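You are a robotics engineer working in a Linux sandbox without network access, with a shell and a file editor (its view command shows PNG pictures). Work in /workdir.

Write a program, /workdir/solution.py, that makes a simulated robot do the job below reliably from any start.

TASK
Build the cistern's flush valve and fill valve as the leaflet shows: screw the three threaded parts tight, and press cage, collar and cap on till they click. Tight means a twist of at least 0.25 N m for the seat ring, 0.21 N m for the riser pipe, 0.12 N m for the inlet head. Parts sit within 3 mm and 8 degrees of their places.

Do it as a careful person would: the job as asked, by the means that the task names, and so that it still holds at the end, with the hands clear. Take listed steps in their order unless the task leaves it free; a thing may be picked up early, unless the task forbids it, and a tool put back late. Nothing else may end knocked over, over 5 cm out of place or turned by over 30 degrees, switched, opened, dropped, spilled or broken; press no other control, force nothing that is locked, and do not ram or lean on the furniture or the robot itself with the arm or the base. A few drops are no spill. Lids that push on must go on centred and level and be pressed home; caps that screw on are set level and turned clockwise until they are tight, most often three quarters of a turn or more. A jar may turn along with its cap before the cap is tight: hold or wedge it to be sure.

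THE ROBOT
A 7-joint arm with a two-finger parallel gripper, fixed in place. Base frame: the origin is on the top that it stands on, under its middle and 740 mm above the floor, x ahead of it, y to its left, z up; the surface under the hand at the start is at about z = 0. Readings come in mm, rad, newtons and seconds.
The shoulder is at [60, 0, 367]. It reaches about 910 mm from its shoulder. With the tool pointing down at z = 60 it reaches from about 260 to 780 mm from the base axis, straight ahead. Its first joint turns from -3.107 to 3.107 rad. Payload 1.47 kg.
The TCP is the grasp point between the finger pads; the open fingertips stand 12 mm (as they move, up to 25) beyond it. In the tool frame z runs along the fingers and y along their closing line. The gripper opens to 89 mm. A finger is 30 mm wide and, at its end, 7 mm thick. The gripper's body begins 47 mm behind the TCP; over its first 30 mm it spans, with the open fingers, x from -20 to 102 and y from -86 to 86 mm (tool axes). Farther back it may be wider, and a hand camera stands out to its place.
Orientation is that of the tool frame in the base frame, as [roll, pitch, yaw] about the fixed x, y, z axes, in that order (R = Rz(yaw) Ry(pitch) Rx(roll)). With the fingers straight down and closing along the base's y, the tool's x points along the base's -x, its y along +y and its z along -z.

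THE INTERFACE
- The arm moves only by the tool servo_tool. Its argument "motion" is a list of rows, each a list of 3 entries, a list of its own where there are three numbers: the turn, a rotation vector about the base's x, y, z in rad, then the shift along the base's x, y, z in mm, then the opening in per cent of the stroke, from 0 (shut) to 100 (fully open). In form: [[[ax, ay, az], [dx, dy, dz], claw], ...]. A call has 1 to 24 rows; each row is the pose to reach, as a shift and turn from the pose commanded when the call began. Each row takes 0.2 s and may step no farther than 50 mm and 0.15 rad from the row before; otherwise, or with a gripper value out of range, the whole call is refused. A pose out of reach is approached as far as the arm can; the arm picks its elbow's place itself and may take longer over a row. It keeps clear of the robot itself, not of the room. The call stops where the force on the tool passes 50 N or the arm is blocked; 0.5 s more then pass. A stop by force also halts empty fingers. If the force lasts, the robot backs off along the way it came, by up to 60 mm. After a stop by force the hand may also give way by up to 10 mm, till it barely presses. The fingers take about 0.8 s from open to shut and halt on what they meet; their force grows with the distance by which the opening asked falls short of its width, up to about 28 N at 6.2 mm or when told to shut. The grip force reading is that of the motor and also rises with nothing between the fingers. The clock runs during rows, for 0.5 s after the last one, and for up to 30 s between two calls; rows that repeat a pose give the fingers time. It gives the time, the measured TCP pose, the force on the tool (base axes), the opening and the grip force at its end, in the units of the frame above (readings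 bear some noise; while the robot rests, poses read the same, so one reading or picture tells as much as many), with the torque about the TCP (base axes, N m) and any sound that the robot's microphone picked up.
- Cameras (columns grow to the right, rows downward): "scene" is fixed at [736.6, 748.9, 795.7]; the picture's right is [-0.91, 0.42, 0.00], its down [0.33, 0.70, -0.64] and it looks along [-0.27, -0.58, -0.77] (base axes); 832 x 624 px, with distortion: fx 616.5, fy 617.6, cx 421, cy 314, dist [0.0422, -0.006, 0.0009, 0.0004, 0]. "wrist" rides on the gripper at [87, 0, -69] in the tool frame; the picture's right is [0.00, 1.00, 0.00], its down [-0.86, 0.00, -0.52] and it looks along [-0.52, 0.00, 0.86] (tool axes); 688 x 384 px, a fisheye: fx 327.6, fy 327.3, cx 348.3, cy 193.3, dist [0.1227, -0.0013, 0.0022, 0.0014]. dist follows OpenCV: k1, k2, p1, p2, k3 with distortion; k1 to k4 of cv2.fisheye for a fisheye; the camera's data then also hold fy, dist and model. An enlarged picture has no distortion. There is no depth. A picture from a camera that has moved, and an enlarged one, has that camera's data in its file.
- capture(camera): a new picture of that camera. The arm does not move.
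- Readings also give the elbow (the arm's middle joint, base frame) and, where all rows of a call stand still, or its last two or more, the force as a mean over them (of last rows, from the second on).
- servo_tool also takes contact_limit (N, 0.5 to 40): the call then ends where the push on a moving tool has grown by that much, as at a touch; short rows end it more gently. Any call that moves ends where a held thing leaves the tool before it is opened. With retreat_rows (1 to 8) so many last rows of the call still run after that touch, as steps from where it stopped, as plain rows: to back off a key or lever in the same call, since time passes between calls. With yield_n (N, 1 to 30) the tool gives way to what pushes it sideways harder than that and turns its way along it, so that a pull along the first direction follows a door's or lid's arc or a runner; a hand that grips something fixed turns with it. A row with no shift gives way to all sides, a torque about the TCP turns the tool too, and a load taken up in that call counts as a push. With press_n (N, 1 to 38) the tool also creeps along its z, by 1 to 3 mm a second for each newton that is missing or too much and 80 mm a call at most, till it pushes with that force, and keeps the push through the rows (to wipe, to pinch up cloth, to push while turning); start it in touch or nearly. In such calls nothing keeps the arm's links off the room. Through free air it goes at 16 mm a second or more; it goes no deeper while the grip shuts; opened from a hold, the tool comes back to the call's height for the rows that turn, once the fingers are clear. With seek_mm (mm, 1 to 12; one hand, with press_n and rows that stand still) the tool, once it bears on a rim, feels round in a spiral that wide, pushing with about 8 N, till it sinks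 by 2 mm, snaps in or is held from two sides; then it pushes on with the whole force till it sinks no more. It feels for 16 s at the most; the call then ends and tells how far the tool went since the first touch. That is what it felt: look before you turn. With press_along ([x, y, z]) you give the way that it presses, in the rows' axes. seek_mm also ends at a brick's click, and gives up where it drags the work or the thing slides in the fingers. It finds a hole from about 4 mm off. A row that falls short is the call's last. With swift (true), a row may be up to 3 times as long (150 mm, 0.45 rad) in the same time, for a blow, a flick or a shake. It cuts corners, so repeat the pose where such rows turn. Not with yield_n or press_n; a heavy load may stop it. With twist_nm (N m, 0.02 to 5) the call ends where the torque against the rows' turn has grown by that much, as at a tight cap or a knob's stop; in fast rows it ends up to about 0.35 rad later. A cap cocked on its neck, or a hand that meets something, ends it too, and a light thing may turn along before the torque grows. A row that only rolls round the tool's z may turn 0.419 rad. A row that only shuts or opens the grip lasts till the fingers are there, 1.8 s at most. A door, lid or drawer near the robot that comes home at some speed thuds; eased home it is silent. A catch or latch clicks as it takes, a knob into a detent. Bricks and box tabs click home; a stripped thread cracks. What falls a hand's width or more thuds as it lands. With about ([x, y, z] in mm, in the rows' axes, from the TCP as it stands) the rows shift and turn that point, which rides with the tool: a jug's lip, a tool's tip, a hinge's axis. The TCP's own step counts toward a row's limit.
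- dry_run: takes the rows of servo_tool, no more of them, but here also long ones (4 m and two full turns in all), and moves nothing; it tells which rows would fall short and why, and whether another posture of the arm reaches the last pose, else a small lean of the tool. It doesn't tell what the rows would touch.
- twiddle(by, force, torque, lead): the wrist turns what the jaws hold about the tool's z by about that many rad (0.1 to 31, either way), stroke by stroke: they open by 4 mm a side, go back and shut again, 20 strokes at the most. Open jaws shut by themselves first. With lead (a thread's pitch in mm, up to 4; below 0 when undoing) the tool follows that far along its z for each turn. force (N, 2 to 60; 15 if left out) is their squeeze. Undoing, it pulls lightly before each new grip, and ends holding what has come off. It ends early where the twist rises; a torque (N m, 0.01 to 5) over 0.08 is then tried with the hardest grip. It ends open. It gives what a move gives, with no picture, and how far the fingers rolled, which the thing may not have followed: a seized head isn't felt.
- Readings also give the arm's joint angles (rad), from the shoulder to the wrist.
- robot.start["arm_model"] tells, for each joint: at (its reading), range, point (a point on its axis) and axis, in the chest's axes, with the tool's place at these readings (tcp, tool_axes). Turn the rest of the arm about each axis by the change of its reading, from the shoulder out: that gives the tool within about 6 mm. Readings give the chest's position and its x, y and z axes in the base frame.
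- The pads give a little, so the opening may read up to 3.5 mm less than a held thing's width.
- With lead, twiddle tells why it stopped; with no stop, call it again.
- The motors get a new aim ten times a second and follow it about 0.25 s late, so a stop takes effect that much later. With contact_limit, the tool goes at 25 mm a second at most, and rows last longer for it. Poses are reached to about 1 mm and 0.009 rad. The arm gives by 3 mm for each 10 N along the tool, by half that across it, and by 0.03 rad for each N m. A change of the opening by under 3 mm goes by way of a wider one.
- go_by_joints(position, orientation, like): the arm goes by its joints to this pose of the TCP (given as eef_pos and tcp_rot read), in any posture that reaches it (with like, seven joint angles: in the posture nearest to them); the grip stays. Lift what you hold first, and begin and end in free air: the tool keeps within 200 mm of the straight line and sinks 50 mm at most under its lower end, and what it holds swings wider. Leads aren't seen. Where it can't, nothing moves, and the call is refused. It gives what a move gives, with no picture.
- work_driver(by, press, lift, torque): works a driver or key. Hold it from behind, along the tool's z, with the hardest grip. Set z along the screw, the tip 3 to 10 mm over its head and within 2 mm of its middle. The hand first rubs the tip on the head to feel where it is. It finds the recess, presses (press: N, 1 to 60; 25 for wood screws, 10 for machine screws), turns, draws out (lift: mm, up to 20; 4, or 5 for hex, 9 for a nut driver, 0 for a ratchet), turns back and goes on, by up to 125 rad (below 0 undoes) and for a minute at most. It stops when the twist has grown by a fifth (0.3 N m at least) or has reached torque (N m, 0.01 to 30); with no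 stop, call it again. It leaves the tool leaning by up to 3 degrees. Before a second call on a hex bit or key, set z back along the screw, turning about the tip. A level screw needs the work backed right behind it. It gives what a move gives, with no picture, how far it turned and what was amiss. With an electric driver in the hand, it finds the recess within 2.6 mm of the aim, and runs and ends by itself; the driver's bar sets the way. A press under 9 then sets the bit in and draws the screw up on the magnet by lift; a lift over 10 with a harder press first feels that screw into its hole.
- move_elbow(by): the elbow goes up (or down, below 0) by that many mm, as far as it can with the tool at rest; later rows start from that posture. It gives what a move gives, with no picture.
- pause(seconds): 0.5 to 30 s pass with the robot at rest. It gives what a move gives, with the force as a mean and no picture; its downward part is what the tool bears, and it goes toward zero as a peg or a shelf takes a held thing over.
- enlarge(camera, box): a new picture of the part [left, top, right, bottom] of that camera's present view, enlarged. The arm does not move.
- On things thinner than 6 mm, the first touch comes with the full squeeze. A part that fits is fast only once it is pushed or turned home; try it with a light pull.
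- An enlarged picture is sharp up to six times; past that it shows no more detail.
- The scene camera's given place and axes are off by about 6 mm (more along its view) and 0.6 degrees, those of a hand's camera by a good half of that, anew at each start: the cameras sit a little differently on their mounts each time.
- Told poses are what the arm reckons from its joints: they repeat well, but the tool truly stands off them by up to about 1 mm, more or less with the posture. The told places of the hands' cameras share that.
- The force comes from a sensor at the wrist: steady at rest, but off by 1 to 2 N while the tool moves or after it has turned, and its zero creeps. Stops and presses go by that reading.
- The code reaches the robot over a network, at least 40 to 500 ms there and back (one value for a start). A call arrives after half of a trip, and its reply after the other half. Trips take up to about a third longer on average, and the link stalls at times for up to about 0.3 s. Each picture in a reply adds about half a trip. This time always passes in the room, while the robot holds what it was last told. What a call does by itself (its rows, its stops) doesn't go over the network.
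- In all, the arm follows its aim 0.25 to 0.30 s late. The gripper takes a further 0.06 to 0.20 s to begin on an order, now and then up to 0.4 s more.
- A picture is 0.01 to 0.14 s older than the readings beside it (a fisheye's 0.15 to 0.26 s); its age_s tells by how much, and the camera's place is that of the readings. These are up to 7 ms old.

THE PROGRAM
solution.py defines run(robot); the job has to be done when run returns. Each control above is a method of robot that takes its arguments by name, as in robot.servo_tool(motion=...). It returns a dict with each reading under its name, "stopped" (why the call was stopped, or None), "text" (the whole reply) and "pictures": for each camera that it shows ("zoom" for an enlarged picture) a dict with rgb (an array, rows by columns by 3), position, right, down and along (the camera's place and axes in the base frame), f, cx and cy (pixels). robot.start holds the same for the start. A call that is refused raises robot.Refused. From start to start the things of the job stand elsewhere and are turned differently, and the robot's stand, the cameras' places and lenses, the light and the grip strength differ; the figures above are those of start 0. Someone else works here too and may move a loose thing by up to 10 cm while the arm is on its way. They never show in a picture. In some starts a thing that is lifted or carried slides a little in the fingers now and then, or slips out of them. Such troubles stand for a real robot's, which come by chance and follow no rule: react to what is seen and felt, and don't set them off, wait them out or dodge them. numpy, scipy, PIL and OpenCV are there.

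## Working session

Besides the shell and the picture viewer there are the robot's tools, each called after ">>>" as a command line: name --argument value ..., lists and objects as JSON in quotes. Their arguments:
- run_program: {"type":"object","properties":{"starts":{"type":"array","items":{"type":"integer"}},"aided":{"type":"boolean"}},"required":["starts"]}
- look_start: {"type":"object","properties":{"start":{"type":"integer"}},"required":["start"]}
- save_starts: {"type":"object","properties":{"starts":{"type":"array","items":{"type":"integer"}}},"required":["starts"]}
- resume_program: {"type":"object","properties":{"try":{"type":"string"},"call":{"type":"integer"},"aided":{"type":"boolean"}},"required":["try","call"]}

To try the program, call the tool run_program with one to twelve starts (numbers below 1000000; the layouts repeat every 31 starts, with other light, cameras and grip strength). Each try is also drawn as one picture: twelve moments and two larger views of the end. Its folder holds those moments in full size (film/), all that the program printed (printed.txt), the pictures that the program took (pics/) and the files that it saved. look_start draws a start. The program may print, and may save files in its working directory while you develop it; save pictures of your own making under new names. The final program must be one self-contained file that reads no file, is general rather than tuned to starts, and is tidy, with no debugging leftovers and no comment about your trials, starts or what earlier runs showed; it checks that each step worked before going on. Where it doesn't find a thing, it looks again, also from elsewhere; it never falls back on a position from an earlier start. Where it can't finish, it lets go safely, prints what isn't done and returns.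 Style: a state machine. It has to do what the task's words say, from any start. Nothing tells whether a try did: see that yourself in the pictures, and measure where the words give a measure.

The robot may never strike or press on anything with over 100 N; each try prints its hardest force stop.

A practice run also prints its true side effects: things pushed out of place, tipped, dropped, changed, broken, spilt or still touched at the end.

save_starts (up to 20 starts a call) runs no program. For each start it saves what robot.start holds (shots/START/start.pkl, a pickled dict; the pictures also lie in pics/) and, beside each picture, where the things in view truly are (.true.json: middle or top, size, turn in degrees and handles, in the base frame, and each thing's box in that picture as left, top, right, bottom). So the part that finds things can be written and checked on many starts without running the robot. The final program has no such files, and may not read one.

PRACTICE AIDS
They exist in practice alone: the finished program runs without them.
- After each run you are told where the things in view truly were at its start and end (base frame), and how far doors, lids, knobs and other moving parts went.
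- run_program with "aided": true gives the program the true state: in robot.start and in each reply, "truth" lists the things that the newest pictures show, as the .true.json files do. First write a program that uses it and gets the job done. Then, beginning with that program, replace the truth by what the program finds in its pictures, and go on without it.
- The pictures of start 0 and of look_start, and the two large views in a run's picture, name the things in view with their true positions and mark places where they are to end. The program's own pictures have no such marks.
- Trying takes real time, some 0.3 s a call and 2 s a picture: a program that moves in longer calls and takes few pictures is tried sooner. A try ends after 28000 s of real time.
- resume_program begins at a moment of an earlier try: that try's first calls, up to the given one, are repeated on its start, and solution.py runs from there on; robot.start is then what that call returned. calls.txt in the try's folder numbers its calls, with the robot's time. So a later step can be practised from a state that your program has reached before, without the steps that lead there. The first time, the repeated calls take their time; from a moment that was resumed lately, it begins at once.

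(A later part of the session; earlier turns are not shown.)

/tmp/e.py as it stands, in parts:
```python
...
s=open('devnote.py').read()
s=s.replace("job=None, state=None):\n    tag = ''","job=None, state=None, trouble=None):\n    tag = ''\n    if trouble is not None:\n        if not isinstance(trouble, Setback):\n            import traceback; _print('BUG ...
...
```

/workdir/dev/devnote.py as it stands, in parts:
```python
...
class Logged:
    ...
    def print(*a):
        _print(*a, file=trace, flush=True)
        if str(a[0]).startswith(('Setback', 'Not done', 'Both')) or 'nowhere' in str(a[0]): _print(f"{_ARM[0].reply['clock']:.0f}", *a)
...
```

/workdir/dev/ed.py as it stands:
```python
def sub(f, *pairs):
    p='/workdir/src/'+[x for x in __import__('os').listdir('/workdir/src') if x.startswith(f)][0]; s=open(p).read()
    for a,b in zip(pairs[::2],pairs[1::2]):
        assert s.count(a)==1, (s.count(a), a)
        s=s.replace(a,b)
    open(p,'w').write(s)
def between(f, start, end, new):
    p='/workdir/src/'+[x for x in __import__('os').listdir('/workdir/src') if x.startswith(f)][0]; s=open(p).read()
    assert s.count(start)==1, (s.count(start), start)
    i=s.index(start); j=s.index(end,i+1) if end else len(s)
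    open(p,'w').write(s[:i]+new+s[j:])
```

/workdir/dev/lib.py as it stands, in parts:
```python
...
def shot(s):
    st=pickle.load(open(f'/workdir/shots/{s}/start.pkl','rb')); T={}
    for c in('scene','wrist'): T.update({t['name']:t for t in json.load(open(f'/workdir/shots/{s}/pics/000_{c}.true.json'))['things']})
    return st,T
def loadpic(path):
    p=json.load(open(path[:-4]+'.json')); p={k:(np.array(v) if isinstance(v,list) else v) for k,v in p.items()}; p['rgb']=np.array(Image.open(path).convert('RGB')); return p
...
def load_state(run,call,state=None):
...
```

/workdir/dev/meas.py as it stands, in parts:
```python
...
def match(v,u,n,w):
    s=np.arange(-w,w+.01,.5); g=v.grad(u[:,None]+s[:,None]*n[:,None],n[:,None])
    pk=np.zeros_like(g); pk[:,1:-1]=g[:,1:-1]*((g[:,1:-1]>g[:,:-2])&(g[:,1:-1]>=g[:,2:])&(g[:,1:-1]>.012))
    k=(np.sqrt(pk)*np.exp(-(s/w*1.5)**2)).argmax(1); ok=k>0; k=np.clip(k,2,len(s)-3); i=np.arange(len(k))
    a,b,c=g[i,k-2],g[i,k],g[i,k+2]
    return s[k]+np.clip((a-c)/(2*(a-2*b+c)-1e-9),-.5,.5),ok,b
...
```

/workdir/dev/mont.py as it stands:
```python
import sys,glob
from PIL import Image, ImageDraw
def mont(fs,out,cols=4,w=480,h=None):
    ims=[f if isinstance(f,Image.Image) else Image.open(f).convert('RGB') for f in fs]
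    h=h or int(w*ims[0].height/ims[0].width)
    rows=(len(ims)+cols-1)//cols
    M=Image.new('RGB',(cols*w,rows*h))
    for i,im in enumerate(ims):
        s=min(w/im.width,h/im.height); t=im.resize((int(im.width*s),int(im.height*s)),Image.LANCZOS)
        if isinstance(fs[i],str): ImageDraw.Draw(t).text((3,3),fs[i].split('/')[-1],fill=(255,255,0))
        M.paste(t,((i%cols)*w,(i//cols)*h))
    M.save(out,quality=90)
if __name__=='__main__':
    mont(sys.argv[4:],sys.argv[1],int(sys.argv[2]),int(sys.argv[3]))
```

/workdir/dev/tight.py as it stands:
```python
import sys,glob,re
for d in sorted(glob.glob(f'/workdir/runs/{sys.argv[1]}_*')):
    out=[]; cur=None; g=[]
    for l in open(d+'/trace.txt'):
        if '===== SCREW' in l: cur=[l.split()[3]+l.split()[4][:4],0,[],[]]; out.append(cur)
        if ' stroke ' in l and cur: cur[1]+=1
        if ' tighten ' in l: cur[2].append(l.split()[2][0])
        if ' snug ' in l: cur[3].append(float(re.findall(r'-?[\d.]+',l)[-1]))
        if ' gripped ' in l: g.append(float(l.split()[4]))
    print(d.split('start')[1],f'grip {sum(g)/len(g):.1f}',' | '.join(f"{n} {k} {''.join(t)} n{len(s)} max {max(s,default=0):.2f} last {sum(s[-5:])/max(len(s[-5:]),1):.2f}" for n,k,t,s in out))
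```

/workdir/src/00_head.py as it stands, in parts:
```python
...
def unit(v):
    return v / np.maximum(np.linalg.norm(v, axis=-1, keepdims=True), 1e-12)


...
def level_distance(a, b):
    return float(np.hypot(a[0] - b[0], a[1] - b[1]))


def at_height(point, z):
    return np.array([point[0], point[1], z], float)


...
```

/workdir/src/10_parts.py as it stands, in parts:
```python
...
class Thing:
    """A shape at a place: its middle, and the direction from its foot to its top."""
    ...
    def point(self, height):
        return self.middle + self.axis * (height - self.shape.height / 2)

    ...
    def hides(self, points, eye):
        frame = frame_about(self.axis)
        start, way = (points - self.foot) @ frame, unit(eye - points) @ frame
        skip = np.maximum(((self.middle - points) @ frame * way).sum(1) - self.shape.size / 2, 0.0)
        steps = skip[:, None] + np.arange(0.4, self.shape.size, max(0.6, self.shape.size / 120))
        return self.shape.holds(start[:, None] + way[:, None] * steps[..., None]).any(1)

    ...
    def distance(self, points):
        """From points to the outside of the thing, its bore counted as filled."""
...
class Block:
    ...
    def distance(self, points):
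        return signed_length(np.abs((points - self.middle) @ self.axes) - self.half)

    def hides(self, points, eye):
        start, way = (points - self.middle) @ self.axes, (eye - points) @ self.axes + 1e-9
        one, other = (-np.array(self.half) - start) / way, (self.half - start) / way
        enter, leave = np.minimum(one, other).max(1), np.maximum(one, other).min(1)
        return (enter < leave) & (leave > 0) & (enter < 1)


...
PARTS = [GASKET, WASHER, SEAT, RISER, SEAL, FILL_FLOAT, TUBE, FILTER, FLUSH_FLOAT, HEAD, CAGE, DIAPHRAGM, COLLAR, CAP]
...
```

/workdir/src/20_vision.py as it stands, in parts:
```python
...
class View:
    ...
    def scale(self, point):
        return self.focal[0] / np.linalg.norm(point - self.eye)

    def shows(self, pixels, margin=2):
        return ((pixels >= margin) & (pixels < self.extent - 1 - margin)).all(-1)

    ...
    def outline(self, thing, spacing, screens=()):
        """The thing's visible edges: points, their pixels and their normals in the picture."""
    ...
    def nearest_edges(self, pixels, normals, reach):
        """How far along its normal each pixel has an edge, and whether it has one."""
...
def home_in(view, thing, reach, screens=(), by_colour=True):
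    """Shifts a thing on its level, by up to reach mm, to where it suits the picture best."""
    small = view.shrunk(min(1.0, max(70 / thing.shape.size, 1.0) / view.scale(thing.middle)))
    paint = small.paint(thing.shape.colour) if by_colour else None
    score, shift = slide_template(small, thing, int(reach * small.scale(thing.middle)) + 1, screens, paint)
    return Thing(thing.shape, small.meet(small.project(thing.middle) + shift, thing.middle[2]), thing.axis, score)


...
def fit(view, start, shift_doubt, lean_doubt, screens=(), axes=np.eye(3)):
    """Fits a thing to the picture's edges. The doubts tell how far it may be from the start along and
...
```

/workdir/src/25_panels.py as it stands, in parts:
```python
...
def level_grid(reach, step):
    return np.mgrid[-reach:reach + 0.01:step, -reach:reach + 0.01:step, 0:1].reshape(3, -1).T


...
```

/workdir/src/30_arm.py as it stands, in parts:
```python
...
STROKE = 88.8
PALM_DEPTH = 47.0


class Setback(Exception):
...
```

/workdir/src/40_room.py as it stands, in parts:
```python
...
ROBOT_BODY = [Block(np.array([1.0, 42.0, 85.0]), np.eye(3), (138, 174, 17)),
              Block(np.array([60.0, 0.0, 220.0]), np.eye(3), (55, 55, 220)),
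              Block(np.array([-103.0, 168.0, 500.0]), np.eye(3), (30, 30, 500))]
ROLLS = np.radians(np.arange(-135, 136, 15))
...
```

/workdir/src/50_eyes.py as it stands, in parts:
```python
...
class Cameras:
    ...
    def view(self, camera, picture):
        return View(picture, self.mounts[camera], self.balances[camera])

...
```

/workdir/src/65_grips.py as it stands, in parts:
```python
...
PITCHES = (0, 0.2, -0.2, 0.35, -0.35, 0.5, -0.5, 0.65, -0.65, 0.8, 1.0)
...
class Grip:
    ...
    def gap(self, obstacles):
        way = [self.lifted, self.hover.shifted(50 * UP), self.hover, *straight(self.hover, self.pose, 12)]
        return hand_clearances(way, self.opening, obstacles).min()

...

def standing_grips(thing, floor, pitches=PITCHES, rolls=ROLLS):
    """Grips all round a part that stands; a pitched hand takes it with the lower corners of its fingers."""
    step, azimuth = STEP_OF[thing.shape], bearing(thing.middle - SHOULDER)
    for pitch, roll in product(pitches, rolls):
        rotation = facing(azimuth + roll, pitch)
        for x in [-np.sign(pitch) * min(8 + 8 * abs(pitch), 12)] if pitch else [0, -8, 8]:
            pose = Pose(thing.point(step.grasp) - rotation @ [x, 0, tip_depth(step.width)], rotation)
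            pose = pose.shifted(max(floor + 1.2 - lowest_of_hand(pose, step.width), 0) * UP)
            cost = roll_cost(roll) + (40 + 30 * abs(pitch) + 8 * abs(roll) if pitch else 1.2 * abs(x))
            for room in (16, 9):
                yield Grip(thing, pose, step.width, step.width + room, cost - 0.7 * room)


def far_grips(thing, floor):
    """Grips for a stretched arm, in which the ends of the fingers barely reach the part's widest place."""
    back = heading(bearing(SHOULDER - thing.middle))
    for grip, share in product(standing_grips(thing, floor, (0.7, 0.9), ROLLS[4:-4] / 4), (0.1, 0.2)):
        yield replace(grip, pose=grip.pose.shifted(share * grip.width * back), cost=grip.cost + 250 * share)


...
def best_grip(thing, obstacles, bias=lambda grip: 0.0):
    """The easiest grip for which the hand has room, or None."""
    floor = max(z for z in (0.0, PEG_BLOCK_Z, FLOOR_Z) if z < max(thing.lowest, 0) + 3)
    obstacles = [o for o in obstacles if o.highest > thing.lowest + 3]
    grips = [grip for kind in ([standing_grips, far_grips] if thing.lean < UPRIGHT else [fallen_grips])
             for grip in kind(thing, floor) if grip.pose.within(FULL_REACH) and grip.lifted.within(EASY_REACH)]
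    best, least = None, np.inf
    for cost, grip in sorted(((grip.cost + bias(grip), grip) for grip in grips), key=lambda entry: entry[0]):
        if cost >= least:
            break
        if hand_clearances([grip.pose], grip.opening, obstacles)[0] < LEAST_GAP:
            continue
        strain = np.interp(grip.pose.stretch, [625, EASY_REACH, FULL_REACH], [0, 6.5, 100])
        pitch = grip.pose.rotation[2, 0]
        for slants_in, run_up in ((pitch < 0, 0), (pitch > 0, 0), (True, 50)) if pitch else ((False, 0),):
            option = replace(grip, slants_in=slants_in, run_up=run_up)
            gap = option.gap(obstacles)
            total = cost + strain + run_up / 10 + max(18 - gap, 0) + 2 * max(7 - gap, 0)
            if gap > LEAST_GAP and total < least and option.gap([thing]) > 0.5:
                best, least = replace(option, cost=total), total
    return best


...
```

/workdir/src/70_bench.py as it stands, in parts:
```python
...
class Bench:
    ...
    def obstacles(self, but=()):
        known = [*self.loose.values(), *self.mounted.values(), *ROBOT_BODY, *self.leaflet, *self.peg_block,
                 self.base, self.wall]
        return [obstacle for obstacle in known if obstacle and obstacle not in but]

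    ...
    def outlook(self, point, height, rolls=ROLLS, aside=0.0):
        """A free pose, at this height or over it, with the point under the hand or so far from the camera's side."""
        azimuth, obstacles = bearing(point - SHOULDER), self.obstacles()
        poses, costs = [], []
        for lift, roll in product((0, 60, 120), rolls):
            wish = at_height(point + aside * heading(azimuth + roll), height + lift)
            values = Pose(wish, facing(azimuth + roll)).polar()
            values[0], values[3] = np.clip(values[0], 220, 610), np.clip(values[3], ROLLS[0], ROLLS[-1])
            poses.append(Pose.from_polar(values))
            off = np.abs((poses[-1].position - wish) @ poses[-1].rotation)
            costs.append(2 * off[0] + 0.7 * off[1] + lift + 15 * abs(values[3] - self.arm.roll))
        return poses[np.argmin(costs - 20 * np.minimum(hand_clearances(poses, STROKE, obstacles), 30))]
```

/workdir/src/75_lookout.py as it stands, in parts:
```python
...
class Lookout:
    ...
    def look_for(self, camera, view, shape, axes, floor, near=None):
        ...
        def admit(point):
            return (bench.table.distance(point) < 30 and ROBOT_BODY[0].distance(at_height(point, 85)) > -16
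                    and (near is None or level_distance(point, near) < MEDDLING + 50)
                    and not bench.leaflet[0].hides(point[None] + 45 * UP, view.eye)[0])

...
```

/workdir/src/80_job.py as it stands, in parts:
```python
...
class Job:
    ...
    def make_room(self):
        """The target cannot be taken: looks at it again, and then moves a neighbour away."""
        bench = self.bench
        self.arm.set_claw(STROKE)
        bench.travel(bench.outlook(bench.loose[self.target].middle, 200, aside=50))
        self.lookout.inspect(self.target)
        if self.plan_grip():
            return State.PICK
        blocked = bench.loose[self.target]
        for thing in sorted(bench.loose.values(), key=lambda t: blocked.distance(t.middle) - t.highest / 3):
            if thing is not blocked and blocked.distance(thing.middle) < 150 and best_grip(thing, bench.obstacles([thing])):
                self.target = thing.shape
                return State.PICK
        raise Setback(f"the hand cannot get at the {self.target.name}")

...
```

```bash
cd /workdir; sed -n 40,200p runs/035_start114/trace.txt | grep -v -E "refresh|DECIDE|in hand|identify" | cut -c1-150 | head -48; python3 dev/mont.py v/a.jpg 3 420 runs/035_start130/n0{25,39,41}.jpg runs/035_start114/n{046,102,103}.jpg;  ls runs/035_start130/pics | head -20
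```

```text
  60.9 stub wrist inlet [367.76 42.29 53.35] 0.95  <n026>
  60.9 mount wrist [-0.97 1.16 -3.01] [-0.1 2.31 -2.21] ([448.74 123.54 30], [367.56 42.19 30]) 0.98 
  60.9 ===== PICK outlet gasket inlet filter call 50 real 131 cpu 21
  60.9 grip ([281.39 -0.13 44.5 0.81 0 0], 0.00, 8.00, False, 3.17, 33, 22.47) 
  68.6 grip None 
  68.6 ===== MAKE_ROOM outlet gasket inlet filter call 55 real 144 cpu 23
  73.1 grip None 
  73.1 ===== PICK outlet gasket inlet washer call 60 real 164 cpu 26
  73.1 grip ([261.33 -0.31 25.97 1.57 0 0], 0.00, 0.00, False, 21.02, 46, -8.06) 
  79.9 grip ([261.33 -0.3 25.97 1.57 0 0], 0.00, 0.00, False, 20.70, 46, -16.06) 
  84.0 grip ([261.79 -0.31 25.97 1.57 0 0], 0.00, 0.00, False, 20.80, 46, -16.06) 
  90.0 gripped 29.60 30 27.80 (-0.20, 0.00, -0.20) [0.421 -0.260 -0.272] 
  91.5 ===== SET_DOWN outlet gasket inlet washer call 74 real 187 cpu 27
 104.0 set down [300.56 179.98 4.42] [0.002 -0.001 1.000] 0.39 (0.00, -0.20, 0.60) 
 106.9 ===== PICK outlet gasket overflow tube call 84 real 217 cpu 30
 106.9 grip ([196.02 0.31 138.89 0 0 0], 0.00, -8.00, False, 60.00, 41, -1.60) 
 113.2 grip ([183.52 0.31 140.3 0 -0 0.2], -0.20, 17.35, True, 60.00, 41, 34.80) 
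 117.6 grip ([196.13 0.31 138.89 0 0 0], 0.00, -8.00, False, 60.00, 41, -1.60) 
 122.2 grip ([196.19 0.31 138.89 0 0 0], 0.00, -8.00, False, 60.00, 41, -9.60) 
 130.8 gripped 24.70 25 27.80 (0.00, 0.10, 0.10) [-0.270 -0.069 0.311] 
 132.4 ===== SET_DOWN outlet gasket overflow tube call 106 real 252 cpu 33
 151.8 set down [299.67 319.62 75.51] [0.004 -0.006 1.000] 0.43 (0.10, 0.50, 1.60) 
 155.1 ===== PICK outlet gasket overflow collar call 117 real 304 cpu 43
 155.1 grip ([775.62 0.6 39.14 0 -0 -0.35], 0.35, -10.46, False, 60.00, 56, 42.50) 
 162.4 grip ([773.22 0.6 39.14 0 0 -0.35], 0.35, -10.46, False, 60.00, 56, 33.33) 
 168.7 gripped 39.10 40 27.40 (-0.10, -0.10, 0.40) [-0.210 -0.130 0.056] 
 170.2 ===== SET_DOWN outlet gasket overflow collar call 128 real 325 cpu 44
 185.0 set down [560.13 359.69 14.69] [0.002 -0.002 1.000] 0.64 (0.10, 0.00, 0.20) 
 188.0 ===== PICK outlet gasket inlet filter call 138 real 362 cpu 51
 188.0 grip None 
 188.0 ===== MAKE_ROOM outlet gasket inlet filter call 138 real 364 cpu 51
 195.8 grip None 
 195.8 ===== PICK outlet gasket inlet head call 143 real 376 cpu 53
 195.8 grip ([352.39 -0.22 30.08 0 0 0], 0.00, 0.00, False, 23.28, 54, -11.20) 
 201.8 grip ([353.17 -0.22 30.08 0 0 0], 0.00, 0.00, False, 24.10, 54, -19.20) 
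 210.3 gripped 37.20 38 27.30 (0.10, 0.10, 0.10) [0.215 -0.031 -0.183] 
 211.8 ===== SET_DOWN outlet gasket inlet head call 155 real 402 cpu 55
 229.0 set down [380.06 -120.44 19.63] [-0.000 -0.005 1.000] 1.04 (0.10, 0.20, 0.30) 
 232.3 ===== PICK outlet gasket inlet filter call 165 real 447 cpu 64
 232.3 grip None 
 232.3 ===== MAKE_ROOM outlet gasket inlet filter call 165 real 448 cpu 65
 238.4 grip None 
 238.4 ===== PICK outlet gasket head cap call 170 real 461 cpu 67
 238.4 grip ([216.11 -0.06 27.78 0.52 0 0], 0.00, 0.00, False, 22.44, 57, -10.15) 
 244.8 grip ([216.12 -0.06 27.78 0.52 0 0], 0.00, 0.00, False, 22.43, 57, -18.15) 
000_scene.json
000_scene.png
000_wrist.json
000_wrist.png
001_scene.json
001_scene.png
002_zoom.json
002_zoom.png
003_zoom.json
003_zoom.png
008_wrist.json
008_wrist.png
009_zoom.json
009_zoom.png
010_zoom.json
010_zoom.png
015_zoom.json
015_zoom.png
016_zoom.json
016_zoom.png
```

View /workdir/v/a.jpg

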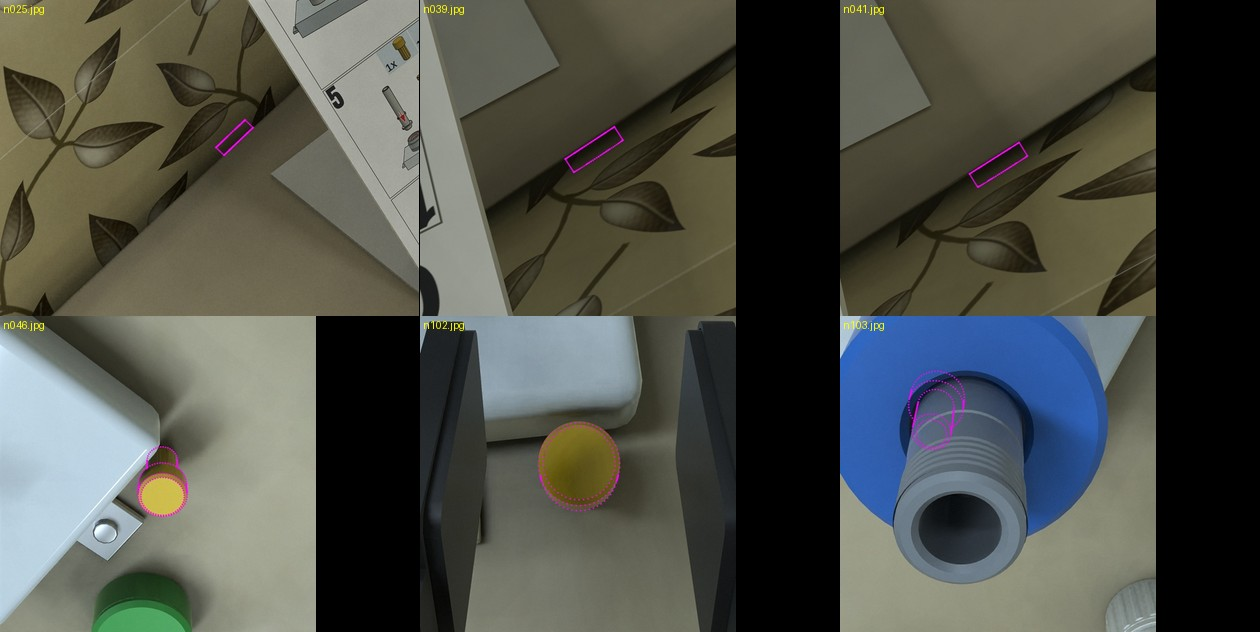

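```bash
cd /workdir; cat src/20_vision.py; python3 -c "
import json
for t in json.load(open('shots/21/pics/000_scene.true.json'))['things']: print(t['name'],t['centre'],t.get('size'))" | grep -v -E "gasket|seal|float|washer|inlet|ring|cage|collar|riser|cap|tube|diaph"
```

```text
# ---------------------------------------------------------------------------------------- seeing

# Hue (middle and half width, degrees), saturation and brightness (1 is the table's) of each paint,
# in a picture that is balanced so that the table has TABLE_COLOUR.
PAINTS = {
    "red": (2, 12, 0.48, 1.0, 0.2, 9), "orange": (19, 9, 0.67, 1.0, 0.25, 9),
    "yellow": (44, 11, 0.6, 1.0, 0.3, 9), "green": (112, 32, 0.3, 1.0, 0.12, 9),
    "teal": (176, 22, 0.3, 1.0, 0.12, 9), "blue": (217, 17, 0.35, 1.0, 0.12, 9),
    "black": (0, 180, 0.0, 0.5, 0.0, 0.45), "grey": (0, 180, 0.0, 0.19, 0.35, 1.05),
    "white": (0, 180, 0.0, 0.22, 0.8, 9), "wood": (27, 8, 0.45, 0.8, 0.3, 9),
}
TABLE_COLOUR = np.array([165.0, 148.0, 115.0])
DIRECTIONS = 8


class View:
    """A picture with its camera. mount corrects the told place: a shift and a turn in camera axes."""

    def __init__(self, picture, mount=np.zeros(6), balance=np.ones(3)):
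        self.picture, self.balance = picture, balance
        self.rgb = np.asarray(picture["rgb"], np.float32)
        self.extent = np.array(self.rgb.shape[1::-1])
        self.focal = np.array([picture["f"], picture.get("fy", picture["f"])])
        self.centre = np.array([picture["cx"], picture["cy"]])
        self.remount(mount)

    def remount(self, mount):
        axes = np.array([self.picture[name] for name in ("right", "down", "along")], float)
        self.eye = self.picture["position"] + mount[:3] @ axes
        self.axes = turn(mount[3:]) @ axes
        self.smaller = {}

    def shrunk(self, factor):
        factor = 2 ** (round(4 * np.log2(factor)) / 4)
        if factor not in self.smaller:
            picture = dict(self.picture, rgb=cv2.resize(self.rgb, None, None, factor, factor, cv2.INTER_AREA))
            view = self.smaller[factor] = View(picture, balance=self.balance)
            view.eye, view.axes = self.eye, self.axes
            view.focal, view.centre = self.focal * factor, (self.centre + 0.5) * factor - 0.5
        return self.smaller[factor]

    def spread(self, angle):
        """How far from the picture's centre, in focal lengths, a ray at this angle falls."""
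        model, k = self.picture.get("model"), self.picture.get("dist")
        if model == "fisheye":
            return angle * np.polyval([*k[::-1], 1.0], angle ** 2)
        slope = np.tan(np.minimum(angle, 1.0 if model == "radial" else 1.5))
        return slope * np.polyval([k[4], k[1], k[0], 1.0], slope ** 2) if model == "radial" else slope

    def project(self, points):
        local = (points - self.eye) @ self.axes.T
        angle = np.arctan2(np.hypot(local[..., 0], local[..., 1]), local[..., 2])
        return unit(local[..., :2]) * self.spread(angle)[..., None] * self.focal + self.centre

    def meet(self, pixels, z):
        """Where the rays of these pixels reach the height z."""
        offset = (pixels - self.centre) / self.focal
        angles = np.linspace(0, 1.5, 1500)
        angle = np.interp(np.linalg.norm(offset, axis=-1, keepdims=True), self.spread(angles), angles)
        rays = np.concatenate([unit(offset) * np.sin(angle), np.cos(angle)], -1) @ self.axes
        return self.eye + rays * (z - self.eye[2]) / np.minimum(rays[..., 2:], -1e-3)

    def scale(self, point):
        return self.focal[0] / np.linalg.norm(point - self.eye)

    def shows(self, pixels, margin=2):
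        return ((pixels >= margin) & (pixels < self.extent - 1 - margin)).all(-1)

    def sample(self, image, points):
        """The image's values at these points; NaN outside the picture."""
        pixels = self.project(points)
        column, row = np.moveaxis(np.clip(pixels.round().astype(int), 0, self.extent - 1), -1, 0)
        values = image[row, column].astype(float)
        values[~self.shows(pixels)] = np.nan
        return values

    def table_balance(self, point):
        """The gains that give the table round this point its usual hue."""
        grid = np.mgrid[-240:241:8, -240:241:8, 0:1].reshape(3, -1).T + at_height(point, 0)
        colours = self.sample(cv2.blur(self.rgb, (3, 3)), grid) + 1.0
        tints = np.log(colours / colours[:, 1:2])[np.isfinite(colours[:, 0])]
        usual = np.median(tints, 0)
        for _ in range(4):
            off = np.linalg.norm(tints - usual, axis=1)
            usual = np.median(tints[off <= np.median(off)], 0)
        return TABLE_COLOUR / TABLE_COLOUR[1] / np.exp(usual)

    @cached_property
    def hsv(self):
        hue, saturation, value = cv2.split(cv2.cvtColor(
            cv2.GaussianBlur(self.rgb, (0, 0), 0.7) * self.balance.astype(np.float32), cv2.COLOR_RGB2HSV))
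        table = (np.abs(hue - 40) < 12) & (np.abs(saturation - 0.31) < 0.07)
        return hue, saturation, value / max(np.median(value[table] if table.mean() > 0.05 else value), 1.0)

    def paint(self, colour):
        middle, width, dull, vivid, dark, bright = PAINTS[colour]
        hue, saturation, value = self.hsv
        return ((np.abs((hue - middle + 180) % 360 - 180) <= width) & (saturation >= dull)
                & (saturation <= vivid) & (value >= dark) & (value <= bright)).astype(np.float32)

    @cached_property
    def gradients(self):
        smooth = cv2.GaussianBlur(np.log(self.rgb + 25), (0, 0), 0.9)
        return cv2.Sobel(smooth, cv2.CV_32F, 1, 0) / 8, cv2.Sobel(smooth, cv2.CV_32F, 0, 1) / 8

    @cached_property
    def edge_maps(self):
        """For each direction of an edge's normal, how surely such an edge passes each pixel."""
        gx, gy = self.gradients
        cosine, sine = (gx * gx - gy * gy).sum(2), 2 * (gx * gy).sum(2)
        strength = np.hypot(cosine, sine) ** 0.5
        ridge = strength / (cv2.dilate(strength, np.ones((3, 3), np.uint8)) + 1e-6)
        sure = np.clip((strength - 0.01) / 0.03, 0, 1) * np.clip(2 * ridge - 0.5, 0, 1)
        doubled = np.arctan2(sine, cosine)
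        return [sure * np.clip(1.7 - np.abs(wrap(doubled - 2 * np.pi * k / DIRECTIONS)) * 1.6, 0, 1)
                for k in range(DIRECTIONS)]

    def outline(self, thing, spacing, screens=()):
        """The thing's visible edges: points, their pixels and their normals in the picture."""
        points, tangents = thing.edges(self.eye, spacing)
        for screen in screens:
            seen = ~screen.hides(points, self.eye)
            points, tangents = points[seen], tangents[seen]
        pixels = self.project(points)
        return points, pixels, unit(self.project(points + 0.02 * tangents) - pixels)[:, ::-1] * [1, -1]

    def silhouette(self, thing):
        """Pixels that the thing covers, and pixels just beside it."""
        radii, heights = thing.shape.section.T[..., None]
        rims = self.project(thing.revolve(radii, heights, np.linspace(0, 2 * np.pi, 17))).reshape(-1, 17, 2)
        rims = np.clip(rims, -100, self.extent + 100)
        corner = rims.min((0, 1)).astype(int) - 8
        rims = ((rims - corner) * 16).astype(np.int32)
        mask = np.zeros(rims.max((0, 1))[::-1] // 16 + 8, np.uint8)
        for rim, following in zip(rims, np.roll(rims, -1, 0)):
            for quad in np.stack([rim[:-1], rim[1:], following[1:], following[:-1]], 1):
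                cv2.fillConvexPoly(mask, quad, 1, cv2.LINE_8, 4)
        beside = cv2.dilate(mask, np.ones((9, 9), np.uint8)) - cv2.dilate(mask, np.ones((3, 3), np.uint8))
        groups = [np.argwhere(m)[:, ::-1] + corner for m in (mask, beside)]
        return [g[(np.arange(60) * 0.618 % 1 * len(g)).astype(int)] for g in groups]

    def nearest_edges(self, pixels, normals, reach):
        """How far along its normal each pixel has an edge, and whether it has one."""
        offsets = np.arange(-np.ceil(reach) - 1, np.ceil(reach) + 1.1, 0.5)
        places = (pixels[:, None] + offsets[:, None] * normals[:, None]).astype(np.float32)
        gx, gy = (cv2.remap(g, places, None, cv2.INTER_LINEAR) for g in self.gradients)
        nx, ny = normals.T[..., None, None]
        strength = np.linalg.norm(gx * nx + gy * ny, axis=2)
        before, here, after = strength[:, :-4], strength[:, 2:-2], strength[:, 4:]
        peak = ((here > strength[:, 1:-3]) & (here >= strength[:, 3:-1]) & (here > 0.018)
                & (here > 2.5 * np.linalg.norm(gx * ny - gy * nx, axis=2)[:, 2:-2]))
        exact = offsets[2:-2] + np.clip((before - after) / (2 * (before - 2 * here + after) - 1e-9), -0.5, 0.5)
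        best = (peak * np.sqrt(here) * np.exp(-(1.5 * exact / reach) ** 2)).argmax(1)
        return exact[np.arange(len(best)), best], peak.any(1)


def slide_template(view, thing, reach, screens=(), paint=None):
    """Slides the thing's picture by up to reach pixels; returns the best score and its shift."""
    scale = view.scale(thing.middle)
    _, pixels, normals = view.outline(thing, max(2.0 / scale, thing.shape.size / 40), screens)
    if len(pixels) < 8:
        return 0.0, np.zeros(2)
    side = 2 * reach + 1

    def mean_over(images, places):
        total = np.zeros((side, side), np.float32)
        for image, (left, top) in zip(images, places.round().astype(int) - reach):
            window = image[max(top, 0):max(top + side, 0), max(left, 0):max(left + side, 0)]
            row, column = max(-top, 0), max(-left, 0)
            total[row:row + window.shape[0], column:column + window.shape[1]] += window
        return total / len(places)

    bins = (np.arctan2(normals[:, 1], normals[:, 0]) / np.pi * DIRECTIONS).round().astype(int) % DIRECTIONS
    score = mean_over([view.edge_maps[k] for k in bins], pixels)
    if paint is not None:
        inside, beside = (mean_over([paint] * len(group), group) for group in view.silhouette(thing))
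        score *= np.clip(inside * 1.8, 0, 1) * (1 - 0.5 * beside)
    row, column = np.unravel_index(cv2.GaussianBlur(score, (0, 0), 0.7).argmax(), score.shape)
    return float(score[row, column]), np.array([column, row], float) - reach


def fallen_axes(shape):
    """The ways in which the axis of a part that has fallen over may point."""
    count = 72 if shape.height > 80 else 24
    slopes = shape.lying_slopes() + ([0.7, 1.1] if shape.height < 22 else [])
    lying = [heading(angle) * np.cos(slope) + UP * np.sin(slope)
             for slope in slopes for angle in np.linspace(0, 2 * np.pi, count, False)]
    return lying if shape.reversible else lying + [-UP]


def scan(view, shape, axes, floor=0.0, admit=lambda point: True, cell=48):
    """The likeliest places of a shape on a level surface, anywhere in the view, the best first."""
    paint = view.paint(shape.colour)
    cover = cv2.boxFilter(paint, -1, (cell + 16, cell + 16), normalize=False)
    pixels = np.mgrid[cell // 3:view.extent[0]:cell, cell // 3:view.extent[1]:cell].reshape(2, -1).T
    found = []
    for pixel, point in zip(pixels, view.meet(pixels, shape.radius)):
        painted = cover[pixel[1], pixel[0]]
        if not admit(point) or not 40 * view.scale(point) ** 2 < painted:
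            continue
        tries = []
        for axis in axes:
            z = floor + shape.depth_below_middle(axis)
            score, shift = slide_template(view, Thing(shape, view.meet(pixel, z), axis), cell // 2 + 2, paint=paint)
            tries.append(Thing(shape, view.meet(pixel + shift, z), axis, score))
        for thing in sorted(tries, key=lambda t: -t.quality)[:3]:
            if thing.quality > 0.12:
                score, shift = slide_template(view, thing, 4, paint=paint)
                middle = view.meet(view.project(thing.middle) + shift, thing.middle[2])
                found.append(Thing(shape, middle, thing.axis, score))
    distinct = []
    for thing in sorted(found, key=lambda t: -t.quality):
        if admit(thing.middle) and all(level_distance(thing.middle, t.middle) > shape.size / 2 for t in distinct):
            distinct.append(thing)
    return distinct


def home_in(view, thing, reach, screens=(), by_colour=True):
    """Shifts a thing on its level, by up to reach mm, to where it suits the picture best."""
    small = view.shrunk(min(1.0, max(70 / thing.shape.size, 1.0) / view.scale(thing.middle)))
    paint = small.paint(thing.shape.colour) if by_colour else None
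    score, shift = slide_template(small, thing, int(reach * small.scale(thing.middle)) + 1, screens, paint)
    return Thing(thing.shape, small.meet(small.project(thing.middle) + shift, thing.middle[2]), thing.axis, score)


def edge_pairs(view, thing, reach, screens=()):
    """The thing's edge points that have a picture edge within reach mm, with that edge and its normal;
    and the share of all its edge points that lie right on one."""
    scale = view.scale(thing.middle)
    points, pixels, normals = view.outline(thing, max(1.5 / scale, thing.shape.radius / 14), screens)
    total, shown = len(points), view.shows(pixels)
    points, pixels, normals = points[shown], pixels[shown], normals[shown]
    if len(points) < 12:
        return points[:0], pixels[:0], normals[:0], 0.0
    offsets, found = view.nearest_edges(pixels, normals, max(reach * scale, 1.5))
    share = (found & (np.abs(offsets) < max(0.2 * scale, 0.8))).sum() / max(len(points), 0.7 * total)
    return points[found], (pixels + offsets[:, None] * normals)[found], normals[found], float(share)


def softened(errors):
    """Residuals whose squares grow only logarithmically, so that stray edges count for little."""
    return np.sign(errors) * np.sqrt(np.log1p(errors ** 2))


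def fit(view, start, shift_doubt, lean_doubt, screens=(), axes=np.eye(3)):
    """Fits a thing to the picture's edges. The doubts tell how far it may be from the start along and
    about the given axes."""
    doubts = np.concatenate([np.broadcast_to(shift_doubt, 3), np.broadcast_to(lean_doubt, 3)])
    thing, scale = start, view.scale(start.middle)
    for reach in (2.0, 1.2, 0.7, 0.4, 0.3):
        points, edges, normals, _ = edge_pairs(view, thing, reach, screens)
        if len(points) < 12:
            return Thing(start.shape, start.middle, start.axis)
        noise = max(0.3 * reach, 0.4 / scale)
        weight = np.sqrt(60 / max(len(points), 60))
        offset = np.concatenate([(thing.middle - start.middle) @ axes, np.cross(start.axis, thing.axis) @ axes])

        def residuals(x):
            step = x * doubts
            moved = (points - thing.middle) @ turn(axes @ step[3:]).T + thing.middle + axes @ step[:3]
            errors = ((view.project(moved) - edges) * normals).sum(1) / scale
            return np.concatenate([weight * softened(errors / noise), x + offset / doubts])

        step = least_squares(residuals, np.zeros(6), method="lm", max_nfev=80).x * doubts
        thing = Thing(thing.shape, thing.middle + axes @ step[:3], turn(axes @ step[3:]) @ thing.axis)
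    thing.quality = edge_pairs(view, thing, 0.3, screens)[3]
    return thing
```

```bash
cd /workdir; for s in 116 123 126 141; do echo "--- $s"; grep -B3 -A14 "did not shut" runs/035_start$s/trace.txt | grep -E "identify|gripped|Setback" | cut -c1-150; done; echo; grep -B6 -A16 "not where" runs/035_start133/trace.txt | grep -E "identify|gripped|Setback|askew" | cut -c1-150; python3 dev/tight.py 035; grep -c "'pop': [1-9]" runs/035_*/trace.txt | tr '\n' ' '
```

```text
--- 116
 390.1 identify wrist flush seal 0.96 ((flush seal, 0.98)) [538.95 445.6 3.5] [0.000 0.000 1.000]  <n046>
 395.3 gripped 0.00 40 22.80 (-0.20, 0.10, 0.00) [-0.149 -0.095 0.211] 
Setback: the fingers did not shut on the flush seal.
 405.0 identify wrist flush seal 0.56 ((flush seal, 0.97)) [622.75 467.98 3.5] [0.000 0.000 1.000]  <n047>
 405.0 identify wrist flush seal 0.97 ((flush seal, 0.97)) [622.73 468.02 3.5] [0.000 0.000 1.000]  <n048>
 409.1 identify wrist flush seal 0.97 ((flush seal, 0.98)) [622.98 468.27 3.5] [0.000 0.000 1.000]  <n049>
--- 123
 101.5 identify wrist inlet washer 0.83 ((inlet washer, 0.86)) [381.29 -130.94 4] [0.000 0.000 1.000]  <n031>
 108.3 gripped 0.00 30 22.80 (0.10, -0.30, -0.30) [0.209 0.145 0.428] 
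Setback: the fingers did not shut on the inlet washer.
 119.1 identify wrist inlet washer 0.56 ((inlet washer, 0.85)) [379.35 -202.34 4] [0.000 0.000 1.000]  <n032>
 119.1 identify wrist inlet washer 0.85 ((inlet washer, 0.86)) [379.36 -202.34 4] [0.000 0.000 1.000]  <n033>
--- 126
  98.5 identify wrist flush seal 0.87 ((flush seal, 0.94)) [402.66 135.82 3.5] [0.000 0.000 1.000]  <n029>
 105.5 gripped 0.00 40 22.70 (-0.20, -0.10, -0.20) [-0.427 0.362 0.011] 
Setback: the fingers did not shut on the flush seal.
 118.2 identify wrist flush seal 0.92 ((flush seal, 0.99)) [415.73 179.32 3.5] [0.000 0.000 1.000]  <n030>
 118.2 identify wrist flush seal 0.99 ((flush seal, 0.99)) [415.71 179.32 3.5] [0.000 0.000 1.000]  <n031>
--- 141
 220.1 identify wrist flush seal 0.83 ((flush seal, 0.98)) [368.57 680.67 3.5] [0.000 0.000 1.000]  <n035>
 228.4 gripped 0.00 40 23.10 (0.20, -0.10, -0.20) [0.320 -0.515 0.056] 
Setback: the fingers did not shut on the flush seal.
 243.6 identify wrist flush seal 0.81 ((flush seal, 0.97)) [414.35 635.82 3.5] [0.000 0.000 1.000]  <n036>
 250.6 identify wrist flush seal 0.97 ((flush seal, 0.98)) [414.5 635.79 3.5] [0.000 0.000 1.000]  <n037>

 616.0 askew 0.00 [577.74 263.8 10.3] [-0.258 0.225 0.940] 0.00 
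 616.0 identify wrist flush seal 0.60 ((flush seal, 0.00)) [565.82 237.36 3.5] [0.000 0.000 1.000]  <n054>
Setback: the flush seal is not where it was.
 630.0 identify wrist flush seal 0.89 ((flush seal, 0.91)) [480.72 256 3.5] [0.000 0.000 1.000]  <n055>
 637.9 identify wrist flush seal 0.91 ((flush seal, 0.97)) [480.82 256.28 3.5] [0.000 0.000 1.000]  <n056>
 646.0 gripped 40.00 40 27.30 (0.20, 0.20, 0.10) [0.183 0.223 -0.089] 
114 grip 27.8 seatring 6 T n11 max 0.76 last 0.53 | riserpipe 6 T n32 max 0.28 last 0.20
116 grip 27.5 seatring 6 T n22 max 0.76 last 0.48 | riserpipe 6 T n32 max 0.29 last 0.25 | inlethead 6 T n3 max 0.63 last 0.35
119 grip 27.8 seatring 6 T n3 max 1.00 last 0.71 | riserpipe 6 T n32 max 0.37 last 0.31 | inlethead 6 T n6 max 0.54 last 0.28
122 grip 27.8 seatring 6 T n4 max 0.82 last 0.62 | riserpipe 6 T n32 max 0.34 last 0.32 | inlethead 6 T n5 max 0.73 last 0.32
123 grip 27.5 seatring 6 T n8 max 0.90 last 0.61 | riserpipe 6 T n32 max 0.41 last 0.30 | inlethead 6 T n10 max 0.53 last 0.30
124 grip 27.8 seatring 6 T n4 max 0.81 last 0.44 | riserpipe 6 T n32 max 0.31 last 0.29 | inlethead 6 T n7 max 0.54 last 0.27
126 grip 27.5 seatring 6 T n8 max 0.74 last 0.58 | riserpipe 6 T n32 max 0.30 last 0.24 | inlethead 6 T n6 max 0.51 last 0.29
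130 grip 27.9 
133 grip 27.7 seatring 6 T n2 max 0.74 last 0.61 | riserpipe 6 T n32 max 0.34 last 0.27 | inlethead 6 T n12 max 0.55 last 0.32
138 grip 27.8 seatring 6 T n3 max 0.73 last 0.57 | riserpipe 6 T n32 max 0.32 last 0.23 | inlethead 6 T n7 max 0.46 last 0.29
141 grip 27.5 seatring 6 T n22 max 0.85 last 0.44 | riserpipe 6 T n32 max 0.30 last 0.23 | inlethead 6 T n14 max 0.48 last 0.31
149 grip 27.7 seatring 6 T n4 max 0.74 last 0.56 | riserpipe 6 T n32 max 0.35 last 0.27 | inlethead 6 T n7 max 0.70 last 0.30
runs/035_start114/trace.txt:0 runs/035_start116/trace.txt:0 runs/035_start119/trace.txt:10 runs/035_start122/trace.txt:0 runs/035_start123/trace.txt:0 runs/035_start124/trace.txt:0 runs/035_start126/trace.txt:0 runs/035_start130/trace.txt:0 runs/035_start133/trace.txt:0 runs/035_start138/trace.txt:0 runs/035_start141/trace.txt:0 runs/035_start149/trace.txt:0 
```

```bash
cd /workdir/dev; python3 - <<'E'
from ed import *
sub('65','''pitches=PITCHES, rolls=ROLLS):''','''pitches=PITCHES, rolls=ROLLS, offsets=(0, -8, 8)):''','''if pitch else [0, -8, 8]:''','''if pitch else offsets:''',
'''def far_grips(thing, floor):''','''def cramped_grips(thing, floor):
    """Grips with the very edges of the fingers, for a part that stands right against something."""
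    return standing_grips(thing, floor, [0], np.linspace(ROLLS[0], ROLLS[-1], 55), (-11.5, 11.5))


def far_grips(thing, floor):''','[standing_grips, far_grips] if','[standing_grips, cramped_grips, far_grips] if')
sub('70','''            costs.append(2 * off[0] + 0.7 * off[1] + lift + 15 * abs(values[3] - self.arm.roll))
''','''            eye = poses[-1].position + poses[-1].rotation @ HAND_CAMERA
            hidden = any(screen.hides(point + level_grid(8, 8), eye).any() for screen in screens)
            costs.append(2 * off[0] + 0.7 * off[1] + lift + 15 * abs(values[3] - self.arm.roll) + 200 * hidden)
''','''        poses, costs = [], []
''','''        screens = [o for o in obstacles if 10 < o.distance(point) < 200 and o.highest > point[2] + 20]
        poses, costs = [], []
''')
sub('30','''PALM_DEPTH = 47.0
''','''PALM_DEPTH = 47.0
HAND_CAMERA = np.array([87.0, 0.0, -69.0])
''')
sub('75','''            return (bench.table.distance(point) < 30 and ROBOT_BODY[0].distance(at_height(point, 85)) > -16
''','''            return (bench.table.distance(point) < 30 and bench.wall.distance(point) > 15
                    and ROBOT_BODY[0].distance(at_height(point, 85)) > -16
''')
sub('80','''        for thing in sorted(bench.loose.values(), key=lambda t: blocked.distance(t.middle) - t.highest / 3):
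            if thing is not blocked and blocked.distance(thing.middle) < 150 and best_grip(thing, bench.obstacles([thing])):
''','''        wished = best_grip(blocked, bench.obstacles(bench.loose.values()))
        gaps = {thing: wished.gap([thing]) for thing in bench.loose.values() if wished and thing is not blocked}
        for thing in sorted(gaps, key=gaps.get):
            if gaps[thing] < 40 and best_grip(thing, bench.obstacles([thing])):
''','looks at it again, and then moves a neighbour away.','looks at it again, and then moves away a neighbour that is in the way.')
E
cat t9.py; cat > /tmp/c.py <<'E'
exec(open('/workdir/dev/lib.py').read())
import re
from multiprocessing import Pool
cv2.setNumThreads(1)
SH={s.name:s for s in PARTS}
def job(d):
    out=[]; zooms=sorted(glob.glob(d+'/pics/*_zoom.png'),key=lambda f:int(f.split('/')[-1].split('_')[0]))
    f=open(d+'/states.pkl','rb'); calls=[]
    while True:
        try: calls.append(pickle.load(f)[0])
        except EOFError: break
    J=load_state(d.split('/')[-1],calls[-1])
    for l in open(d+'/trace.txt'):
        m=re.match(r'\s*[\d.]+ identify (\w+) .*? \((\(.*\))\) \[([^\]]*)\] \[([^\]]*)\]\s+<n(\d+)>',l)
        if not m: continue
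        q,name=max((float(b),a) for a,b in re.findall(r'\(([a-z ]+), ([\d.]+)\)',m[2]))
        ax=unit(np.array(m[4].split(),float))
        if q<0.47 or (q>0.7 and ax[2]>0.99): continue
        v=J.lookout.cameras.view(m[1],loadpic(zooms[int(m[5])-1])); t=Thing(SH[name],np.array(m[3].split(),float),ax)
        t=fit(v,home_in(v,t,4,(),False),2.0,0.01); scale=v.scale(t.middle)
        p,px,n=v.outline(t,max(1.5/scale,t.shape.radius/14)); sh=v.shows(px); px,n=px[sh],n[sh]
        off,found=v.nearest_edges(px,n,max(.3*scale,1.5)); ex=found&(np.abs(off)<max(.2*scale,.8))
        w=np.linalg.eigvals(np.linalg.solve(n.T@n,n[ex].T@n[ex])).real.min()
        true=level_distance(t.middle,shot(int(d.split('start')[1])%31)[1].get(name,{'centre':[0,0]})['centre'])<15
        out.append((round(w,2),q,round(ex.mean(),2),name,m[1],round(ax[2],2),true,d[-12:],m[5]))
    return out
R=sum(Pool(2).map(job,sorted(glob.glob('/workdir/runs/03[35]_*'))),[])
print(len(R))
for r in sorted(R)[:48]: print(*r)
E
python3 /tmp/c.py
```

```text
# offline: random fallen poses -> can the planner stand the part up?
src=open('/workdir/dev/t3.py').read(); exec(src[:src.index('def job(s)')])
import copy
def job(s):
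    J=setup(s); B=J.bench; rng=np.random.default_rng(s); o=[]; res=[]
    for step in STEPS:
        sh=step.part; src=B.loose.pop(sh,None)
        if src is not None and sh not in (GASKET,WASHER,SEAL):
          for rep in range(1):
            while True:
                ax=[a for a in fallen_axes(sh) if a[2]<0.6]; a=-UP if (not sh.reversible and sh.height<100 and rng.random()<.25) else ax[rng.integers(len(ax))]
                p=src.middle+(J.on_valve(step,0)-src.middle)*rng.random()+rng.normal(0,50,3)
                t=Thing(sh,at_height(p,sh.depth_below_middle(a)),a)
                pts=np.linspace(t.foot,t.top,6)
                if all(ob.distance(pts).min()>sh.radius for ob in B.obstacles() if ob not in ROBOT_BODY): break
            hist=[]; t0=time.time(); ok=False; first=t
            for k in range(5):
                g=best_grip(t,B.obstacles())
                if not g:
                    hist.append('BLOCKED' if not best_grip(t,B.obstacles(list(B.loose.values()))) else 'neighbour'); break
                h=between_fingers(g.pose,t)
                p=best_resting_pose(h,g.width,B.free_spots(),B.obstacles()+B.to_come(),g.pose.position)
                if p is None: hist.append('NO REST'); break
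                n=p.to_world(h); hist.append(f'{t.lean:.1f}>{n.lean:.1f}(p{np.arcsin(g.pose.rotation[2,0]):.1f}>{np.arcsin(p.rotation[2,0]):.1f} f{-lowest_of_hand(p,g.width):.0f})'); t=n.settled()
                if is_handy(t,B.obstacles()): ok=True; break
            res.append((sh.name,ok,len(hist)))
            if not ok or len(hist)>2 : o.append(f'{s} {sh.name} {first.middle.round()} r{level_distance(first.middle,SHOULDER):.0f} base {B.base.distance(first.middle):.0f} '+' '.join(hist)+f' [{time.time()-t0:.0f}s]')
        B.mounted[sh]=B.home_of(step)
    return o,res
if __name__=='__main__':
    from multiprocessing import Pool
    R=[]
    for o,res in Pool(2).imap(job,[int(a) for a in sys.argv[1:]] or range(31)):
        R+=res
        for l in o: print(l,flush=True)
    print(sum(r[1] for r in R),'of',len(R),Counter(r[2] for r in R if r[1]))
216
0.0 0.59 0.67 inlet washer wrist 0.38 False 035_start130 057
0.01 0.6 0.5 inlet washer wrist 0.38 False 035_start130 052
0.01 0.6 0.62 inlet washer wrist 0.39 False 035_start130 061
0.01 0.62 0.67 inlet washer wrist 0.39 False 035_start130 055
0.01 0.64 0.69 inlet washer wrist 0.38 False 035_start130 050
0.01 0.65 0.68 inlet washer wrist 0.39 False 035_start130 051
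0.01 0.66 0.66 inlet washer wrist 0.39 False 035_start130 060
0.01 0.69 0.58 inlet washer wrist 0.4 False 035_start130 054
0.01 0.69 0.69 inlet washer wrist 0.39 False 035_start130 049
0.01 0.7 0.65 inlet washer wrist 0.39 False 035_start130 058
0.02 0.49 0.58 inlet washer wrist 0.38 False 035_start130 040
0.02 0.59 0.65 inlet washer wrist 0.38 False 035_start130 056
0.02 0.64 0.65 inlet washer wrist 0.39 False 035_start130 053
0.03 0.65 0.65 inlet washer wrist 0.39 False 035_start130 059
0.05 0.54 0.67 inlet washer wrist 0.39 False 035_start130 042
0.05 0.64 0.67 inlet washer scene 0.62 False 035_start130 025
0.29 0.69 0.42 overflow tube wrist -0.03 True 035_start126 028
0.3 0.64 0.36 inlet head scene 1.0 True 035_start130 020
0.32 0.52 0.37 inlet head wrist 1.0 False 033_start113 067
0.35 0.64 0.53 riser pipe scene 1.0 True 035_start124 012
0.38 0.7 0.5 overflow tube wrist 1.0 True 033_start109 027
0.38 0.7 0.54 riser pipe scene 1.0 True 033_start112 014
0.41 0.51 0.51 inlet head scene 1.0 True 035_start116 018
0.41 0.57 0.54 riser pipe wrist 1.0 True /033_start96 036
0.42 0.55 0.55 head cap scene 1.0 True 035_start133 021
0.44 0.5 0.5 overflow tube wrist 1.0 False /033_start96 050
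0.44 0.52 0.51 inlet filter scene 1.0 True 035_start126 016
0.44 0.52 0.52 inlet filter scene 1.0 True 035_start114 022
0.44 0.55 0.55 inlet head wrist 1.0 True 033_start113 035
0.45 0.54 0.54 overflow collar scene 1.0 True /033_start99 020
0.45 0.69 0.54 inlet head wrist 1.0 True /033_start98 055
0.46 0.58 0.58 riser pipe wrist 1.0 True 035_start124 041
0.47 0.51 0.52 overflow tube wrist 1.0 True 033_start105 048
0.47 0.56 0.56 inlet head scene 1.0 True 035_start114 017
0.48 0.53 0.51 inlet head wrist -1.0 False 033_start112 046
0.48 0.54 0.53 inlet head wrist 1.0 True 035_start138 030
0.49 0.47 0.53 inlet head wrist -1.0 False 033_start113 058
0.49 0.55 0.56 inlet head scene 1.0 True 033_start109 018
0.49 0.55 0.56 inlet head scene 1.0 True 033_start113 018
0.49 0.57 0.57 inlet head scene 1.0 True 033_start103 018
0.49 0.57 0.58 riser pipe scene 1.0 True 035_start141 012
0.49 0.58 0.57 inlet head scene 1.0 True 033_start112 020
0.5 0.51 0.64 inlet washer wrist 1.0 False 035_start114 047
0.5 0.57 0.56 inlet head scene 1.0 True 035_start123 018
0.5 0.57 0.59 riser pipe wrist 1.0 True 035_start126 055
0.5 0.59 0.58 inlet head scene 1.0 True 035_start133 017
0.5 0.72 0.72 overflow tube scene -0.05 True 035_start126 023
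0.51 0.47 0.61 guide cage wrist 1.0 False 035_start138 053
```

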